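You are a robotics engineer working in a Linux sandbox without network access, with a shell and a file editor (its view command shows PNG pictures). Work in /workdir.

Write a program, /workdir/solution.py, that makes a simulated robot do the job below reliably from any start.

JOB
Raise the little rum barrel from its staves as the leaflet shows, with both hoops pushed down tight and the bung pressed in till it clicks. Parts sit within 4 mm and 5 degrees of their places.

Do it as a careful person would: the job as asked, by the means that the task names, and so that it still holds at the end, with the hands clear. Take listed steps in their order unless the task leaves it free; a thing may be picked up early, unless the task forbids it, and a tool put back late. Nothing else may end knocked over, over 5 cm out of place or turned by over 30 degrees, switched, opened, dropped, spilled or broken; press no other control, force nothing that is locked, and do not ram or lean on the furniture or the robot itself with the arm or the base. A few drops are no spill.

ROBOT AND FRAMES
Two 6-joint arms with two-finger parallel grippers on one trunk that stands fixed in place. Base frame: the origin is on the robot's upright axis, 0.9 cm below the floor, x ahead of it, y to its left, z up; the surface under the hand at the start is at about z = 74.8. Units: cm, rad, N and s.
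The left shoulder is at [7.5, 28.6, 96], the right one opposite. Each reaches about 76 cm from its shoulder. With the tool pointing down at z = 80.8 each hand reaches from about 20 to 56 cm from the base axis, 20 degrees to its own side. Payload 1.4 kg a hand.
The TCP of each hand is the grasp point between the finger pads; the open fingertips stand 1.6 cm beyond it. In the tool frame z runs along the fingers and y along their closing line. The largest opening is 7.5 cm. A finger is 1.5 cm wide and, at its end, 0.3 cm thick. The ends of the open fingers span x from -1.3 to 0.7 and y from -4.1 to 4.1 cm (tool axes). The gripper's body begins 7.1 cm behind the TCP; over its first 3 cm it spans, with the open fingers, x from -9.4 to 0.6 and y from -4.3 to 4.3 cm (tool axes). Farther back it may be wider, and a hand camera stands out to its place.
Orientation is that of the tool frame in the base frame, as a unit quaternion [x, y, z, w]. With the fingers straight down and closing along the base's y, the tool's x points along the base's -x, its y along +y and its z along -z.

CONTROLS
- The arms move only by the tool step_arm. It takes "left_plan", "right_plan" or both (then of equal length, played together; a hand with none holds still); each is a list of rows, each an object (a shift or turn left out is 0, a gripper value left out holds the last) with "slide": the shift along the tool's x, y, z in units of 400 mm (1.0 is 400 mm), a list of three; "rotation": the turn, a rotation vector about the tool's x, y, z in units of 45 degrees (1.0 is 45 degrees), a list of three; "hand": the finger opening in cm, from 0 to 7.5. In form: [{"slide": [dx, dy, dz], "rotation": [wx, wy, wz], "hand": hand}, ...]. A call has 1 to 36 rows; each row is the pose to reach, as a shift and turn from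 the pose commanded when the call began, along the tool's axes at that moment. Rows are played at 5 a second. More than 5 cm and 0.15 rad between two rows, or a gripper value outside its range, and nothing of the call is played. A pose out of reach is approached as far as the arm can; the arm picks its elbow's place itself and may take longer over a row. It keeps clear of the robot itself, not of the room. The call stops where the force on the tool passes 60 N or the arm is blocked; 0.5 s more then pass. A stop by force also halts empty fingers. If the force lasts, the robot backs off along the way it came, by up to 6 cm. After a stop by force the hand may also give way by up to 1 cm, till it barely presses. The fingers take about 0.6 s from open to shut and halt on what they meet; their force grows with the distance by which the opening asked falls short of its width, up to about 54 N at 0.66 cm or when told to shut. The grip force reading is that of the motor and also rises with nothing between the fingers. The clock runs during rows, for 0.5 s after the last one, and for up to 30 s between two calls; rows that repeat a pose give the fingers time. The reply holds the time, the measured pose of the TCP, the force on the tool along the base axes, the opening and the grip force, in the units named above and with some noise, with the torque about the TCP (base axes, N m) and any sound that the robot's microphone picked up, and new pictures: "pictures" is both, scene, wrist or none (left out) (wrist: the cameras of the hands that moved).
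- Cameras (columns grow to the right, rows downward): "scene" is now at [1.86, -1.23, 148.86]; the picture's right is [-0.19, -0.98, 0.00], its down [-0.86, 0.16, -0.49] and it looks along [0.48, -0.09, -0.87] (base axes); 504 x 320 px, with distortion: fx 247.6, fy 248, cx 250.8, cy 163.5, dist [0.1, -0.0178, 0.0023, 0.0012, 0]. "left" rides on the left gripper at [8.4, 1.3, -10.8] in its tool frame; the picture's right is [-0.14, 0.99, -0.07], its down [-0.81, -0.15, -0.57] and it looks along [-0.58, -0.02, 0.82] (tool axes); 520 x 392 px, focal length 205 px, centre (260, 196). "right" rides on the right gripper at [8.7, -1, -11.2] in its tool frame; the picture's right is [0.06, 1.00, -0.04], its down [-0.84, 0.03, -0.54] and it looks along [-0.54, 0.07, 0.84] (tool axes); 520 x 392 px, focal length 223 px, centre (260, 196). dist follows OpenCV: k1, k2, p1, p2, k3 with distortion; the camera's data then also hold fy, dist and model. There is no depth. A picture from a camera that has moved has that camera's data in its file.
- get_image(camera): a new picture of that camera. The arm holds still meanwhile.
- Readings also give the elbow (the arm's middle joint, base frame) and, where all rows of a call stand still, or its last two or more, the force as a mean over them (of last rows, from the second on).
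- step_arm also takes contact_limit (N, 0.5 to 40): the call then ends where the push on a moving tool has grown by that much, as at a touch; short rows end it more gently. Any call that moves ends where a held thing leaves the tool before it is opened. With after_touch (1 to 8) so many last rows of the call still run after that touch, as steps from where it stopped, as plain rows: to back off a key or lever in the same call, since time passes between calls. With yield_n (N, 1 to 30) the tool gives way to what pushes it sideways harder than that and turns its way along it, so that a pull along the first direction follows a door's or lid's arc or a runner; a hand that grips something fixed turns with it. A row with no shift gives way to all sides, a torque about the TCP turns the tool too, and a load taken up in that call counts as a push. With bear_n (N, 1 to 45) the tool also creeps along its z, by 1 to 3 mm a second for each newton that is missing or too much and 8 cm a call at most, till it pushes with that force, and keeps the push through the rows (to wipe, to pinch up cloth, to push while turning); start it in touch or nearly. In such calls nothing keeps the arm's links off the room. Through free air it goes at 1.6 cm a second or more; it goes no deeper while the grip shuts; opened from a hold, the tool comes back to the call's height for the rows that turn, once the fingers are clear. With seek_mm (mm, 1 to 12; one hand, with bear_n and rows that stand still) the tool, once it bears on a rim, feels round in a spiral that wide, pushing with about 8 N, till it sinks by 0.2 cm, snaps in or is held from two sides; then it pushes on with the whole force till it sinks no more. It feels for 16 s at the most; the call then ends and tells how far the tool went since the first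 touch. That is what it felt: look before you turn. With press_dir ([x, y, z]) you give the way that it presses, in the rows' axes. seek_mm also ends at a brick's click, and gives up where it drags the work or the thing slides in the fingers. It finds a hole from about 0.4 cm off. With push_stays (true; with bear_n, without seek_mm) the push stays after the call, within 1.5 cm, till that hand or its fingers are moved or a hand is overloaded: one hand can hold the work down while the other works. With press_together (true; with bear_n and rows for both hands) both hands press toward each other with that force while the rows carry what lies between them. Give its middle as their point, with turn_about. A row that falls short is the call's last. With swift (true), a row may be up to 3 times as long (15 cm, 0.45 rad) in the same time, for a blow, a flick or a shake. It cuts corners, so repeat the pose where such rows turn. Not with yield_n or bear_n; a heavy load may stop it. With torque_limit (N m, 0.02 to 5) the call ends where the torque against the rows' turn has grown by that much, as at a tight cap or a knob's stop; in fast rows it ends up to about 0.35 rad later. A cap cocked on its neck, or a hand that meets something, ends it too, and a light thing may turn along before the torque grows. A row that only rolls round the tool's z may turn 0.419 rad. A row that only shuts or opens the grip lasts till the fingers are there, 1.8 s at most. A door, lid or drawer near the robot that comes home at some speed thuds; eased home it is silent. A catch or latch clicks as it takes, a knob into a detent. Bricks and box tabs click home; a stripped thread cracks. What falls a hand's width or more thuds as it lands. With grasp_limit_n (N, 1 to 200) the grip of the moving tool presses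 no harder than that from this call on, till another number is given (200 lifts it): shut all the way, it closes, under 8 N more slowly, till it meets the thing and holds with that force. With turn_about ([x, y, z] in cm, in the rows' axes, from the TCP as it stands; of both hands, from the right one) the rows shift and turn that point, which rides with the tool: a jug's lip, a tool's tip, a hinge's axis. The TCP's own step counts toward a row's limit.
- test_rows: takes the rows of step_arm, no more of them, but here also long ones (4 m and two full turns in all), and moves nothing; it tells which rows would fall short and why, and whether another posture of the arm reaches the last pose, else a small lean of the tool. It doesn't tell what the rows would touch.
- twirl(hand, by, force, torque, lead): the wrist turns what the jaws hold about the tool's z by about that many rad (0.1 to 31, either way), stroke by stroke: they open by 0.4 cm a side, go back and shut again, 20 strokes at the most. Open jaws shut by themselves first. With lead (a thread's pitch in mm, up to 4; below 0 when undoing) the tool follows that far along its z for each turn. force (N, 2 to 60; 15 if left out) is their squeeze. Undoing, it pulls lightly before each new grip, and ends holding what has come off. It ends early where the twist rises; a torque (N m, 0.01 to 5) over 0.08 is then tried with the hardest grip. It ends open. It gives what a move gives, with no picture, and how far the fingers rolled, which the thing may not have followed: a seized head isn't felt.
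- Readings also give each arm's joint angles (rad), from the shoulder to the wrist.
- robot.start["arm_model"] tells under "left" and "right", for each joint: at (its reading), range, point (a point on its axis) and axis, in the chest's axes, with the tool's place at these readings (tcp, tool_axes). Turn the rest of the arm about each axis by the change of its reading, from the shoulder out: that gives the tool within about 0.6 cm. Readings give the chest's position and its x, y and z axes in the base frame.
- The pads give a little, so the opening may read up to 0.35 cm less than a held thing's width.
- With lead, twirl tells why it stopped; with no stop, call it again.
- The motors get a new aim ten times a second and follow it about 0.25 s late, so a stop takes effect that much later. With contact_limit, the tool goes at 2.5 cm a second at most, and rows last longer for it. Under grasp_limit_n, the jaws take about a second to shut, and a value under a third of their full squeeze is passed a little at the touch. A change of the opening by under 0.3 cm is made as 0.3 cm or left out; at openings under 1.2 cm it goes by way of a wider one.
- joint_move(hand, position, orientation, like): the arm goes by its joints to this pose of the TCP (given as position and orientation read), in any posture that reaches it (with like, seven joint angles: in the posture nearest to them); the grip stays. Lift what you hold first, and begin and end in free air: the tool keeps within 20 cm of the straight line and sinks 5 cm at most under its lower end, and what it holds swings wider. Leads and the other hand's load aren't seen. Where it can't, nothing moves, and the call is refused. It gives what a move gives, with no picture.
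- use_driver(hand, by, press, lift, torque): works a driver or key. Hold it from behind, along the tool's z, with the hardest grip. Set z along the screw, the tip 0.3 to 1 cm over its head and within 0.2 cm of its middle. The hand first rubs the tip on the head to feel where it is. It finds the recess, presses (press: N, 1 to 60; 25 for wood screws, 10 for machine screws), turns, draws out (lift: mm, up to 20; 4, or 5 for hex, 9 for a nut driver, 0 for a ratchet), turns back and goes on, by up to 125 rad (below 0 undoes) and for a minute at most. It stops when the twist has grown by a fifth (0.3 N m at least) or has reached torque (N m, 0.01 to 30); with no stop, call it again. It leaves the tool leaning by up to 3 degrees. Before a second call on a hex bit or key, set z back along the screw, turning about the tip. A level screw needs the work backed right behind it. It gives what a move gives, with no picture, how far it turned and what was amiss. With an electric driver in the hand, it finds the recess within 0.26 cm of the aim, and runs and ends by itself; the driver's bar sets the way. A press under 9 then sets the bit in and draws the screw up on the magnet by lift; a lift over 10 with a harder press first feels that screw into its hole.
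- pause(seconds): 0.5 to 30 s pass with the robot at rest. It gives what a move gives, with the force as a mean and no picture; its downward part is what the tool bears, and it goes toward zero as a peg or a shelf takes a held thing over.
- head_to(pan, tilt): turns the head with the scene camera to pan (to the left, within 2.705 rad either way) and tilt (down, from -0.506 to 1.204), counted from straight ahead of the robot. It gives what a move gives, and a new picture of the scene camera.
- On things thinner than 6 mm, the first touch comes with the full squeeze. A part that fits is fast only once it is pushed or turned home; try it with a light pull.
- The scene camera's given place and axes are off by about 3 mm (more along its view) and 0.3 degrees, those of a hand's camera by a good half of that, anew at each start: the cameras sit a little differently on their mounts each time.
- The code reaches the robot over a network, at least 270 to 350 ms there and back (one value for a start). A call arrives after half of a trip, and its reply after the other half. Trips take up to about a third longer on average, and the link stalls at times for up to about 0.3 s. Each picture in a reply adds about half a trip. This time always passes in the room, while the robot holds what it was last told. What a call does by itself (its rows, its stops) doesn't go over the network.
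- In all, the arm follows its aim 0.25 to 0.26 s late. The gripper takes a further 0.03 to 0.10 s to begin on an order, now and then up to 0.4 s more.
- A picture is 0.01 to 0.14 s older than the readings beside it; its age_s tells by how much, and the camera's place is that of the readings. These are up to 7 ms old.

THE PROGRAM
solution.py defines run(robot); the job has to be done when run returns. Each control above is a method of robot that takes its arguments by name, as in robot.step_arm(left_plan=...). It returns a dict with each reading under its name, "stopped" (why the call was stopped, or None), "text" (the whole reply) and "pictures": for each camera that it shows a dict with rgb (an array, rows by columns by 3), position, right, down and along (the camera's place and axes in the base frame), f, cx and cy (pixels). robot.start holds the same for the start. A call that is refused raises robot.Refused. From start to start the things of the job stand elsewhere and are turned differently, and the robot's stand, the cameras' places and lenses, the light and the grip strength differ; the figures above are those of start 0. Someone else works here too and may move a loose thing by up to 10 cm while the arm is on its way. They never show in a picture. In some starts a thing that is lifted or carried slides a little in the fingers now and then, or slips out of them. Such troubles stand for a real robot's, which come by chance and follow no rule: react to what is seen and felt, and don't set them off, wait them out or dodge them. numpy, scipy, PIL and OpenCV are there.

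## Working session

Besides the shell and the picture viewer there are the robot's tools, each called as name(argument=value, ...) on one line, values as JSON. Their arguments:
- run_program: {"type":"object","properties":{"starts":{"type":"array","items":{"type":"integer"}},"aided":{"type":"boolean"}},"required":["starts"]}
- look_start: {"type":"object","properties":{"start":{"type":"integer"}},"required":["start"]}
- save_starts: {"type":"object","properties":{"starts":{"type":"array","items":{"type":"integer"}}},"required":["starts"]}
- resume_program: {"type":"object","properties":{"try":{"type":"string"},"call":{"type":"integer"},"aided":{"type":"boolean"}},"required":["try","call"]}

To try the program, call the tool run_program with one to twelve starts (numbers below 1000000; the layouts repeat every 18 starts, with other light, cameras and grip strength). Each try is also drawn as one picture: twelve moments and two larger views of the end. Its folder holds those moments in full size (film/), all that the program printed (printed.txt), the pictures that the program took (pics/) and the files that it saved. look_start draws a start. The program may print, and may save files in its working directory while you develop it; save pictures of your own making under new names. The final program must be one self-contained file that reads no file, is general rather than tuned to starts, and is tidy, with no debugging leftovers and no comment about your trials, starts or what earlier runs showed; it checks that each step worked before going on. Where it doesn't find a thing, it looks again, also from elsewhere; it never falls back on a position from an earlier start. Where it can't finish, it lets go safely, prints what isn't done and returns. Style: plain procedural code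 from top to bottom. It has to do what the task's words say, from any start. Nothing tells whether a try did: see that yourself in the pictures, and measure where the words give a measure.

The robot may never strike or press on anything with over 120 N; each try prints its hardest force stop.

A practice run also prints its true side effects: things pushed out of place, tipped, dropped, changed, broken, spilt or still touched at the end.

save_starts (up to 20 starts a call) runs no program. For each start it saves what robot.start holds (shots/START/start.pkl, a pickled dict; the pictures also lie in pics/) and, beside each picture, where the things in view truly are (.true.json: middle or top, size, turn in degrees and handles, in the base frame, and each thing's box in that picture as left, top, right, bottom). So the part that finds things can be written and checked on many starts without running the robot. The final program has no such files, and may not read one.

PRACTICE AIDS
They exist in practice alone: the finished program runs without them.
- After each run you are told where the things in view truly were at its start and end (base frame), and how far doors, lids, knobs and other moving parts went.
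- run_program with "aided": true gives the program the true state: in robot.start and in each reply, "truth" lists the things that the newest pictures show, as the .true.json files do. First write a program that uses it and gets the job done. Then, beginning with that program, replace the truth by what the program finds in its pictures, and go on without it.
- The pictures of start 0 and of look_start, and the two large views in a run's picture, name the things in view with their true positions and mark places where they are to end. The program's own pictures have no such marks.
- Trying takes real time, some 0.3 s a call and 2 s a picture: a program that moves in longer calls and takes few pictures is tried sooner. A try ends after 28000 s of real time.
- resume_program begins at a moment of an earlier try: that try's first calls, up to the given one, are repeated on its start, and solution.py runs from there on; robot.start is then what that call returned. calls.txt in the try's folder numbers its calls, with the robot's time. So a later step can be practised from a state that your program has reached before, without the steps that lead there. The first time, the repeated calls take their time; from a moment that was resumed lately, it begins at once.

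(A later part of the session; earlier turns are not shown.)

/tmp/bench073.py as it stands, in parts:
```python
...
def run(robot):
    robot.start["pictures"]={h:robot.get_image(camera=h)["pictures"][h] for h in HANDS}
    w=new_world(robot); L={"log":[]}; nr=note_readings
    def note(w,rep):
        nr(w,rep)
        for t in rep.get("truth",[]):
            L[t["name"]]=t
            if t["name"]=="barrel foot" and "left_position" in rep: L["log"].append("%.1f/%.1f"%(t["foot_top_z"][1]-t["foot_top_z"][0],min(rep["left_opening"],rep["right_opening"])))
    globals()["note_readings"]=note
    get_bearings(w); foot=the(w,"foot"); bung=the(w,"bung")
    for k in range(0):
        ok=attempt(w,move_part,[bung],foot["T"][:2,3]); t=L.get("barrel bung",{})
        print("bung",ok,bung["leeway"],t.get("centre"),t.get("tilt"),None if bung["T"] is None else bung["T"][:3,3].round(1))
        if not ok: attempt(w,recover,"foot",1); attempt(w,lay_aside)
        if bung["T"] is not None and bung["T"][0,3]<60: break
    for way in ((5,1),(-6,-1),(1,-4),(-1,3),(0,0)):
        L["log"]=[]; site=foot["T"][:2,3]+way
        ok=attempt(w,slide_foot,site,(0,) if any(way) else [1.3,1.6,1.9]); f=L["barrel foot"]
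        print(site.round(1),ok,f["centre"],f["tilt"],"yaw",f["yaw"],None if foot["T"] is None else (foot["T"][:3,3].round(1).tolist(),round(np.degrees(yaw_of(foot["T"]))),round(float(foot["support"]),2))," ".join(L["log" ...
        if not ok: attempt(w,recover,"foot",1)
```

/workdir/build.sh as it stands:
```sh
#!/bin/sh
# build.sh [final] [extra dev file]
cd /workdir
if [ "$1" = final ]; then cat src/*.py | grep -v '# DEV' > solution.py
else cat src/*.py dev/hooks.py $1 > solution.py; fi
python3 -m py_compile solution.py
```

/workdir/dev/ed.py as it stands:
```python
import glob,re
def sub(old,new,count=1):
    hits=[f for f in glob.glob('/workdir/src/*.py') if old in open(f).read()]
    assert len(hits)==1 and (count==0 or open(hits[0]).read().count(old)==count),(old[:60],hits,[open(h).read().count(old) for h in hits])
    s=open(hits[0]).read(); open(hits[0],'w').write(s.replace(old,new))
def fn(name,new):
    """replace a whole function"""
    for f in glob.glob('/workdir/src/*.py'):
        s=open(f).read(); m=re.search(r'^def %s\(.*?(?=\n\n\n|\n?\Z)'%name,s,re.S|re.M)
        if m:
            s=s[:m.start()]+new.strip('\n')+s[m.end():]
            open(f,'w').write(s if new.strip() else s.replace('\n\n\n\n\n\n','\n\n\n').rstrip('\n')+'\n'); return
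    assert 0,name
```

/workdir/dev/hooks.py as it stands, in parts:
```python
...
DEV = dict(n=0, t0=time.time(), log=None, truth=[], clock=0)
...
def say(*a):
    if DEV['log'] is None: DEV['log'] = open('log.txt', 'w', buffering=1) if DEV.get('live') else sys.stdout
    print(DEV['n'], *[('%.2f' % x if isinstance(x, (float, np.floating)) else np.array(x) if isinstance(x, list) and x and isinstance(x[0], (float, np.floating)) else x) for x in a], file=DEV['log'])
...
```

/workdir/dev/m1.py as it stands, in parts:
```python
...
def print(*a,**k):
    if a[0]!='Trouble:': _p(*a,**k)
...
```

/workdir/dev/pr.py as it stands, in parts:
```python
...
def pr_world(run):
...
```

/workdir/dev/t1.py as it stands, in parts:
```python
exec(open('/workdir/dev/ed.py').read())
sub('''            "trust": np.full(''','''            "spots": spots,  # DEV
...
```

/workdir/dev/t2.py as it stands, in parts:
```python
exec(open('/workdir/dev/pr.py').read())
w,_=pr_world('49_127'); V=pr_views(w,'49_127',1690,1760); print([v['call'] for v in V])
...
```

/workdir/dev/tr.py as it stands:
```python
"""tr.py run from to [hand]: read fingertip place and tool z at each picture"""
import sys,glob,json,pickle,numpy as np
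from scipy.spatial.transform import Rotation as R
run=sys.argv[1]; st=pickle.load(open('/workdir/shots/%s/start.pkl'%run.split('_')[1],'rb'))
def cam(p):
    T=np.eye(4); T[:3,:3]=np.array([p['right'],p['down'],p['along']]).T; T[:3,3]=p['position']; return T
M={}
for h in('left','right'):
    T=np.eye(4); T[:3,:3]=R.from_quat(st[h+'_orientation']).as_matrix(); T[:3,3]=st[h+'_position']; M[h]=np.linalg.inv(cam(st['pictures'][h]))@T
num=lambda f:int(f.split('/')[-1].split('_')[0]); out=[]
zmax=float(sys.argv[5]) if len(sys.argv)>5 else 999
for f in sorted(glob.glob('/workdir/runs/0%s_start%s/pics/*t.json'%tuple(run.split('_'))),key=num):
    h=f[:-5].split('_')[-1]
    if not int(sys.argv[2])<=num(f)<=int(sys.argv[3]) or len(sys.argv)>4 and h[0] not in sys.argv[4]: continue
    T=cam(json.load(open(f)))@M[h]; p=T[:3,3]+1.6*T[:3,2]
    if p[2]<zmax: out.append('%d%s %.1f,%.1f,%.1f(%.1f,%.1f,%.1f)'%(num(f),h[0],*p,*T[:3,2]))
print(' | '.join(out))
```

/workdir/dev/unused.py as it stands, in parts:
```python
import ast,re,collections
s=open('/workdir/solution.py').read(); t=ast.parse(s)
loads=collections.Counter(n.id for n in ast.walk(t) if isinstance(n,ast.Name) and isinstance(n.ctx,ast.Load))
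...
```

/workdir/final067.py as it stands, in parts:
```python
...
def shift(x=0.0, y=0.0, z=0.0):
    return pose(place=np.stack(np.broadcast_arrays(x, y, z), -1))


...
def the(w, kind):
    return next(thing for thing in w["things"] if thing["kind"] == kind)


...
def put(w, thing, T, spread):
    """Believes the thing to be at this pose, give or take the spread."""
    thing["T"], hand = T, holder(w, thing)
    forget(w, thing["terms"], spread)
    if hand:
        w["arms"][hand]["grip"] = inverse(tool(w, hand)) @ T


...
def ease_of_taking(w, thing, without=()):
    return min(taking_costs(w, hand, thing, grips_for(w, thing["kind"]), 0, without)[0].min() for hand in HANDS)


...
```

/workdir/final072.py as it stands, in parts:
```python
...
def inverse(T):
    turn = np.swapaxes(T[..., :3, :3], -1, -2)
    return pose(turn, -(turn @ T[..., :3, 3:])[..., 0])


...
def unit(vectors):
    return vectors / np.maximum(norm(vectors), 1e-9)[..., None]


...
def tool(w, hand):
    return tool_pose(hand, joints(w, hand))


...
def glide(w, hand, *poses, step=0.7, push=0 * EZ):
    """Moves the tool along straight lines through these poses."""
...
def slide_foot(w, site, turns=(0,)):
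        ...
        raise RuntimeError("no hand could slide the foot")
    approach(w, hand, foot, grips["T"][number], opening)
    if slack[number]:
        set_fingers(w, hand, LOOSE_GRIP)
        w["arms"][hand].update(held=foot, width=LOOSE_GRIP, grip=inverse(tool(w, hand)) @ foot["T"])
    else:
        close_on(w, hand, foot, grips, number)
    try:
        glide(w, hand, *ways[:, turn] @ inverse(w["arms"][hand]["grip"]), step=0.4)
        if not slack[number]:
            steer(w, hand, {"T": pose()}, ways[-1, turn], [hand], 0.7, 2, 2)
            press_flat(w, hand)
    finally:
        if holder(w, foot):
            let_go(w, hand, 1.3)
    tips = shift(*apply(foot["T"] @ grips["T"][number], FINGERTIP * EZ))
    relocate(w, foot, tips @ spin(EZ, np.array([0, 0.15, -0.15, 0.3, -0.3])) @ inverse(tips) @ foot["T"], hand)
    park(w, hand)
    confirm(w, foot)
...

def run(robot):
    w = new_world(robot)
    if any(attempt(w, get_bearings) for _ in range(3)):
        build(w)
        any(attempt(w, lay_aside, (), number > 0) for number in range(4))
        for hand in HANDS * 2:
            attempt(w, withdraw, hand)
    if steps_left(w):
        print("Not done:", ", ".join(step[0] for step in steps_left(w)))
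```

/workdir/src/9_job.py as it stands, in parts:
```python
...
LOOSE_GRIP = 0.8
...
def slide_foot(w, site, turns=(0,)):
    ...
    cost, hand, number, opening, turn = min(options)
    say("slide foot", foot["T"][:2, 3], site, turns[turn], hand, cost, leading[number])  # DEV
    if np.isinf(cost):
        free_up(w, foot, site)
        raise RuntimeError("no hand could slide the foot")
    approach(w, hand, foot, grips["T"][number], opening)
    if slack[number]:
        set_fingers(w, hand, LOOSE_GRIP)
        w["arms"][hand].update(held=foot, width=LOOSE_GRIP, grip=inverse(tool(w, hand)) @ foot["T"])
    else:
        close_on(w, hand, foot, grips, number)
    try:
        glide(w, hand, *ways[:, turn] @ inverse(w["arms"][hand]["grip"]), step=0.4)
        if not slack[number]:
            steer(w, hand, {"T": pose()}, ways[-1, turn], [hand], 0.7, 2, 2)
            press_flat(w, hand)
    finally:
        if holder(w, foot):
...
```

resume_program(try="067_start188", call=2, aided=true)

```text
start 188: the program ran to its end; ended at 251 s after 123 calls; force stops 0; side effects: none; picture: runs/073_start188/film.png
truly, at the start (base frame, cm): barrel foot middle [48.6, 11.8, 77.1], turned -74.0 degrees; tap stave middle [61.1, 29.8, 77.7], turned 6.0 degrees; oak stave middle [32.3, 17.5, 75.7], turned 25.0 degrees; oak stave middle [34.4, 38.5, 75.7], turned -80.0 degrees; oak stave middle [36.5, 32.2, 75.7], turned 90.0 degrees; oak stave middle [56.0, -15.7, 75.7], turned 102.0 degrees; oak stave middle [35.9, -8.5, 75.7], turned 130.0 degrees; oak stave middle [69.9, 15.8, 75.7], turned -176.0 degrees; oak stave middle [67.7, 3.1, 75.7], turned 107.0 degrees; wide hoop middle [45.8, 49.3, 75.5], turned -147.0 degrees; small hoop middle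 [72.1, -25.3, 75.3], turned -133.0 degrees; barrel head middle [34.0, 3.3, 75.7], turned 54.0 degrees; stave block middle [47.5, 26.1, 76.1], turned -79.0 degrees; stave block middle [55.2, -7.1, 78.2], turned -77.0 degrees; bung block middle [47.6, -23.9, 75.6], turned -135.0 degrees
truly, at the end (base frame, cm): barrel foot middle [47.3, 11.3, 77.1], turned 2.0 degrees; tap stave middle [61.1, 29.8, 77.7], turned 6.0 degrees; oak stave middle [32.3, 17.5, 75.7], turned 25.0 degrees; oak stave middle [34.4, 38.5, 75.7], turned -80.0 degrees; oak stave middle [36.5, 32.2, 75.7], turned 90.0 degrees; oak stave middle [56.0, -15.7, 75.7], turned 102.0 degrees; oak stave middle [35.9, -8.5, 75.7], turned 130.0 degrees; oak stave middle [69.9, 15.8, 75.7], turned -176.0 degrees; oak stave middle [67.7, 3.1, 75.7], turned 107.0 degrees; wide hoop middle [45.8, 49.3, 75.5], turned -147.0 degrees; small hoop middle [72.1, -25.3, 75.3], turned -133.0 degrees; barrel head middle [34.0, 3.3, 75.7], turned 54.0 degrees; barrel bung middle [70.6, -5.7, 76.0], turned -68.0 degrees; stave block middle [47.5, 26.1, 76.1], turned -79.0 degrees; bung block middle [47.6, -23.9, 75.6], turned -135.0 degrees
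[53.3 12.5] True [50.1, 12.2, 77.1] 0 yaw -74.0 ([49.7, 11.9, 75.0], -29, 0.86) 4.9/2.1 4.9/2.1 4.9/0.8 4.9/0.8 4.9/2.2 4.9/2.1 4.9/2.1 4.9/2.1
[43.7 10.9] True [47.4, 11.7, 77.1] 0 yaw -70.0 ([47.0, 11.4, 75.0], -24, 0.84) 4.9/2.1 4.9/2.1 4.9/0.9 4.9/0.9 4.9/2.2 4.9/2.2 4.9/2.2 4.9/2.2
[48.   7.4] True [47.3, 10.8, 77.1] 0 yaw -69.0 ([46.9, 10.5, 75.0], -22, 0.9) 4.9/2.1 4.9/2.1 4.9/0.9 4.9/0.9 4.9/2.2 4.9/2.2 4.9/2.2 4.9/2.2
[45.9 13.5] True [47.0, 11.5, 77.1] 0 yaw -70.0 ([46.6, 11.1, 75.0], -25, 0.88) 4.9/2.2 4.9/2.2 4.9/0.8 4.9/0.9 4.9/2.2 4.9/2.2 4.9/2.2 4.9/2.2
[46.6 11.1] True [47.3, 11.3, 77.1] 0 yaw 2.0 ([46.9, 11.0, 75.0], 46, 0.84) 4.9/0.3 4.9/0.3 4.9/0.3 4.9/0.3 4.9/1.6 4.9/1.6 4.9/1.6 4.9/1.6
```

```bash
cd /workdir; cp solution.py /tmp/bench073.py; cp final067.py solution.py
```

```text
(no output)
```

```bash
cd /workdir; python dev/tr.py 73_188 40 140 lr 90; python - <<'E'
exec(open('/workdir/dev/ed.py').read())
sub('''        glide(w, hand, *ways[:, turn] @ inverse(w["arms"][hand]["grip"]), step=0.4)
        if not slack[number]:
''','''        poses = ways[:, turn] @ inverse(w["arms"][hand]["grip"])
        glide(w, hand, *poses, step=0.4)
        for pull in np.arange(1, 9):      # the soft arm stays behind by the foot's friction
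            if (poses[-1] - tool(w, hand))[:2, 3] @ unit(way) > 0.5:
                glide(w, hand, poses[-1], step=0.4, push=pull * np.r_[unit(way), 0])
        if not slack[number]:
''')
E
./build.sh final; cp solution.py final072.py; python - <<'E'
s=open('/tmp/bench073.py').read(); t=s[s.rindex('\n\ndef run(robot)'):].replace(',(-1,3),(0,0)):',',):').replace('[-8:]','[-14:]')
t=t.replace('"%.1f/%.1f"%(','"%.1f,%.1f/%.1f/%.1f"%(*t["centre"][:2],')
open('/workdir/solution.py','a').write(t)
E
```

```text
54l 52.8,17.0,82.1(0.3,-0.7,-0.7) | 56l 53.5,15.1,79.9(0.3,-0.7,-0.7) | 59l 53.9,13.7,78.4(0.3,-0.7,-0.7) | 65l 55.7,16.6,79.9(0.2,-0.7,-0.7) | 72l 43.4,9.9,83.3(0.2,0.0,-1.0) | 74l 44.1,10.4,80.2(0.2,0.0,-1.0) | 76l 44.5,10.6,78.3(0.2,0.0,-1.0) | 83l 39.7,8.8,82.3(0.3,0.0,-1.0) | 90r 45.5,4.6,81.0(0.6,0.2,-0.8) | 92r 47.6,5.1,78.6(0.6,0.2,-0.7) | 94r 49.0,5.7,77.5(0.6,0.2,-0.7) | 100r 47.0,2.9,79.9(0.6,0.3,-0.7) | 106l 43.4,15.9,82.7(0.4,-0.1,-0.9) | 109l 44.5,15.9,80.1(0.4,-0.1,-0.9) | 111l 45.3,15.7,78.2(0.4,-0.1,-0.9) | 117l 43.3,17.8,81.6(0.4,-0.1,-0.9) | 123l 40.9,13.8,83.0(0.2,-0.1,-1.0) | 125l 41.7,13.9,80.3(0.2,-0.1,-1.0) | 127l 41.7,13.7,80.4(0.2,-0.1,-1.0) | 129l 42.4,13.2,78.6(0.2,-0.1,-1.0) | 131l 42.3,13.4,78.6(0.2,-0.1,-1.0) | 139l 43.0,6.6,78.3(0.2,0.1,-1.0)
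```

resume_program(try="067_start188", call=2, aided=true)

```text
start 188: the program ran to its end; ended at 211 s after 106 calls; force stops 0; side effects: none; picture: runs/074_start188/film.png
truly, at the start (base frame, cm): barrel foot middle [48.6, 11.8, 77.1], turned -74.0 degrees; tap stave middle [61.1, 29.8, 77.7], turned 6.0 degrees; oak stave middle [32.3, 17.5, 75.7], turned 25.0 degrees; oak stave middle [34.4, 38.5, 75.7], turned -80.0 degrees; oak stave middle [36.5, 32.2, 75.7], turned 90.0 degrees; oak stave middle [56.0, -15.7, 75.7], turned 102.0 degrees; oak stave middle [35.9, -8.5, 75.7], turned 130.0 degrees; oak stave middle [69.9, 15.8, 75.7], turned -176.0 degrees; oak stave middle [67.7, 3.1, 75.7], turned 107.0 degrees; wide hoop middle [45.8, 49.3, 75.5], turned -147.0 degrees; small hoop middle [72.1, -25.3, 75.3], turned -133.0 degrees; barrel head middle [34.0, 3.3, 75.7], turned 54.0 degrees; stave block middle [47.5, 26.1, 76.1], turned -79.0 degrees; stave block middle [55.2, -7.1, 78.2], turned -77.0 degrees; bung block middle [47.6, -23.9, 75.6], turned -135.0 degrees
truly, at the end (base frame, cm): barrel foot middle [48.7, 9.2, 77.1], turned -71.0 degrees; tap stave middle [61.1, 29.8, 77.7], turned 6.0 degrees; oak stave middle [32.3, 17.5, 75.7], turned 25.0 degrees; oak stave middle [34.4, 38.5, 75.7], turned -80.0 degrees; oak stave middle [36.5, 32.2, 75.7], turned 90.0 degrees; oak stave middle [56.0, -15.7, 75.7], turned 102.0 degrees; oak stave middle [35.9, -8.5, 75.7], turned 130.0 degrees; oak stave middle [69.9, 15.8, 75.7], turned -176.0 degrees; oak stave middle [67.7, 3.1, 75.7], turned 107.0 degrees; wide hoop middle [45.8, 49.3, 75.5], turned -147.0 degrees; small hoop middle [72.1, -25.3, 75.3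], turned -133.0 degrees; barrel head middle [34.0, 3.3, 75.7], turned 54.0 degrees; barrel bung middle [70.6, -5.7, 76.0], turned -68.0 degrees; stave block middle [47.5, 26.1, 76.1], turned -79.0 degrees; bung block middle [47.6, -23.9, 75.6], turned -135.0 degrees
[53.2 12.5] True [53.1, 13.1, 77.1] 0 yaw -75.0 ([52.6, 12.7, 75.0], 14, 0.88) 48.6,11.8/4.9/2.1 48.6,11.8/4.9/2.1 48.6,11.8/4.9/2.1 48.6,11.8/4.9/0.8 49.9,12.2/4.9/0.8 50.9,12.5/4.9/0.8 51.7,12.7/4.9/0.8 52.0,12.8/4.9/0.8 53.1,13.1/4.9/0.8 53.1,13.1/4.9/0.8 53.1,13.1/4.9/2.1 53.1,13.1/4.9/2.1 53.1,13.1/4.9/2.1 53.1,13.1/4.9/2.1
[46.6 11.7] True [48.3, 12.1, 77.1] 0 yaw -73.0 ([47.8, 11.8, 75.0], 16, 0.84) 53.1,13.1/4.9/2.1 53.1,13.1/4.9/2.1 53.1,13.1/4.9/0.8 50.6,12.6/4.9/0.8 50.4,12.5/4.9/0.8 50.4,12.5/4.9/0.8 49.8,12.4/4.9/0.8 48.8,12.2/4.9/0.8 48.3,12.1/5.0/0.8 48.3,12.1/4.9/0.8 48.3,12.1/4.9/2.1 48.3,12.1/4.9/2.1 48.3,12.1/4.9/2.1 48.3,12.1/4.9/2.1
[48.8  7.8] True [48.7, 9.2, 77.1] 0 yaw -71.0 ([48.3, 8.8, 75.0], 19, 0.83) 48.3,12.1/4.9/2.1 48.3,12.1/4.9/2.1 48.3,12.1/4.9/0.9 48.3,11.1/4.9/0.9 48.3,11.1/4.9/0.9 48.4,10.4/4.9/0.9 48.5,10.0/4.9/0.9 48.6,9.7/4.9/1.0 48.7,9.2/4.9/1.0 48.7,9.2/4.9/0.9 48.7,9.2/4.9/2.1 48.7,9.2/4.9/2.1 48.7,9.2/4.9/2.1 48.7,9.2/4.9/2.1
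```

```bash
cd /workdir; cp solution.py /tmp/bench074.py; cp final067.py solution.py
```

```text
(no output)
```

```bash
cd /workdir; python - <<'E'
exec(open('/workdir/dev/ed.py').read())
sub('''        w["arms"][hand].update(held=foot, width=LOOSE_GRIP, grip=inverse(tool(w, hand)) @ foot["T"])
''','''        w["arms"][hand].update(held=foot, width=LOOSE_GRIP)
        put(w, foot, shift(*-0.75 * LOOSE_GRIP * unit(way)) @ foot["T"], [0.06] * 3 + [0.3] * 3)
''')
E
./build.sh final; python dev/unused.py; python dev/wrap.py; ./build.sh final; cp solution.py final075.py; rm -rf src_bak075; cp -r src src_bak075; diff final067.py final075.py; awk 'length>130' solution.py | wc -l; grep -c "DEV\|say(" solution.py
cat > /tmp/t75.py <<'E'
exec(open('/workdir/dev/pr.py').read())
for run in ('67_183','67_188'):
    w,V=pr_world(run)
    for t in w['things']: t['leeway']=0
    foot=the(w,'foot'); way=np.array([3.,4]); w['arms']['left'].update(held=foot,width=LOOSE_GRIP); p=foot['T'][:3,3].copy()
    put(w, foot, shift(*-0.75 * LOOSE_GRIP * unit(way)) @ foot["T"], [0.06] * 3 + [0.3] * 3); print(foot['T'][:3,3]-p); w['arms']['left']['held']=None
b=the(w,'bung')
for l in (0,.15,.3,.45): print(l,[round(float(ease_of_taking(w,b|{'T':shift(x,y,w['table']),'leeway':l},[b])),1) for x,y in ((70.6,-5.7),(71,-5),(66,-6),(73,-9))])
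E
python /tmp/t75.py; cmp solution.py final075.py && echo ready
```

```text
undefined set()
once ['ij', 'down', 'along', 'position', 'cx', 'cy', 'block', 'rotation', 'meant', 'nearest']
354c354
<                "tries": 0, "ends": 0, "tap": np.zeros(2)} for number, kind in enumerate(KINDS)]
---
>                "tries": 0, "leeway": 0, "ends": 0, "tap": np.zeros(2)} for number, kind in enumerate(KINDS)]
1591c1591
<             tried = with_air(scene, q, np.where(grips["span"] == span, costs + extra, np.inf), 0.08, 500)
---
>             tried = with_air(scene, q, np.where(grips["span"] == span, costs + extra, np.inf), 0.08 - thing["leeway"], 500)
1593c1593
<                 tried = with_air(scene, joints_for(hand, poses @ shift(0, 0, -back)), tried, 0.15, 100)
---
>                 tried = with_air(scene, joints_for(hand, poses @ shift(0, 0, -back)), tried, 0.15 - thing["leeway"], 100)
1710c1710
<     thing["tries"] = 0
---
>     thing.update(tries=0, leeway=0)
2073c2073,2074
<     """Does one thing toward getting at a part: lays aside what is in its way, or pushes it. Tells whether it could."""
---
>     """Does one thing toward getting at a part: lays aside what is in its way, or pushes it. Tells whether it could.
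>     If not, the hand may pass closer to things for this part from then on."""
2082c2083,2086
<     return bool(crowded and shove(w, thing)) or depth > 0 and any(free_up(w, other, site, depth - 1) for other in near)
---
>     if crowded and shove(w, thing) or depth > 0 and any(free_up(w, other, site, depth - 1) for other in near):
>         return True
>     thing["leeway"] = min(thing["leeway"] + 0.15, 0.45)
>     return False
2095a2100
> LOOSE_GRIP = 0.8
2151c2156
<     """Presses the held foot flat on the table and slackens the grip by degrees, so that it can't drop when let go."""
---
>     """Presses the gripped foot on the table and slackens the grip by degrees, so that it settles before it is let go."""
2159,2160c2164,2166
< def slide_foot(w, site, turns):
<     """Slides the foot by its band along the table to a site, and turns it by one of these angles on the way."""
---
> def slide_foot(w, site, turns=(0,)):
>     """Slides the foot by its band along the table to a site, and turns it by one of these angles on the way.
>     Where the band runs across the way, it stays loose between the fingers, so that the foot keeps flat."""
2162,2163c2168,2171
<     shares = np.linspace(0, 1, 8)
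<     ways = shift(*np.outer(site - foot["T"][:2, 3], shares))[:, None] @ foot["T"] @ spin(EZ, np.outer(shares, turns))
---
>     shares, way = np.linspace(0, 1, 8), site - foot["T"][:2, 3]
>     ways = shift(*np.outer(way, shares))[:, None] @ foot["T"] @ spin(EZ, np.outer(shares, turns))
>     leading = unit((foot["T"] @ grips["T"] @ shift(0, 0, FINGERTIP) - foot["T"])[:, :2, 3]) @ unit(way)
>     slack = abs(leading) > 0.9
2167a2176
>         onward += np.where(slack, 20 * (1 - abs(leading)) - leading, 9)
2178c2187,2192
<     close_on(w, hand, foot, grips, number)
---
>     if slack[number]:
>         set_fingers(w, hand, LOOSE_GRIP)
>         w["arms"][hand].update(held=foot, width=LOOSE_GRIP)
>         put(w, foot, shift(*-0.75 * LOOSE_GRIP * unit(way)) @ foot["T"], [0.06] * 3 + [0.3] * 3)
>     else:
>         close_on(w, hand, foot, grips, number)
2180,2181c2194,2201
<         glide(w, hand, *ways[:, turn] @ inverse(w["arms"][hand]["grip"]), step=0.4)
<         steer(w, hand, {"T": pose()}, ways[-1, turn], [hand], 0.7, 2, 2)
---
>         poses = ways[:, turn] @ inverse(w["arms"][hand]["grip"])
>         glide(w, hand, *poses, step=0.4)
>         for pull in np.arange(1, 9):      # the soft arm stays behind by the foot's friction
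>             if (poses[-1] - tool(w, hand))[:2, 3] @ unit(way) > 0.5:
>                 glide(w, hand, poses[-1], step=0.4, push=pull * np.r_[unit(way), 0])
>         if not slack[number]:
>             steer(w, hand, {"T": pose()}, ways[-1, turn], [hand], 0.7, 2, 2)
>             press_flat(w, hand)
2184,2186c2204,2206
<             attempt(w, press_flat, hand)
<             let_go(w, hand, 1.5)
<     look(w, hand, reaches=(12, 7, 4, 2))
---
>             let_go(w, hand, 1.3)
>     tips = shift(*apply(foot["T"] @ grips["T"][number], FINGERTIP * EZ))
>     relocate(w, foot, tips @ spin(EZ, np.array([0, 0.15, -0.15, 0.3, -0.3])) @ inverse(tips) @ foot["T"], hand)
2208c2228
<             slide_foot(w, site, np.linspace(-0.9, 0.9, 7))
---
>             slide_foot(w, site)
2657c2677
<     for _ in range(80):
---
>     for _ in range(45):
0
0
[-0.36 -0.48  0.  ]
[-0.36 -0.48  0.  ]
0 [inf, inf, inf, inf]
0.15 [7.9, inf, inf, 7.0]
0.3 [7.2, inf, 6.8, 6.9]
0.45 [7.0, inf, 5.8, 6.4]
ready
```

```bash
cd /workdir; cmp solution.py final075.py && echo ready
```

```text
ready
```

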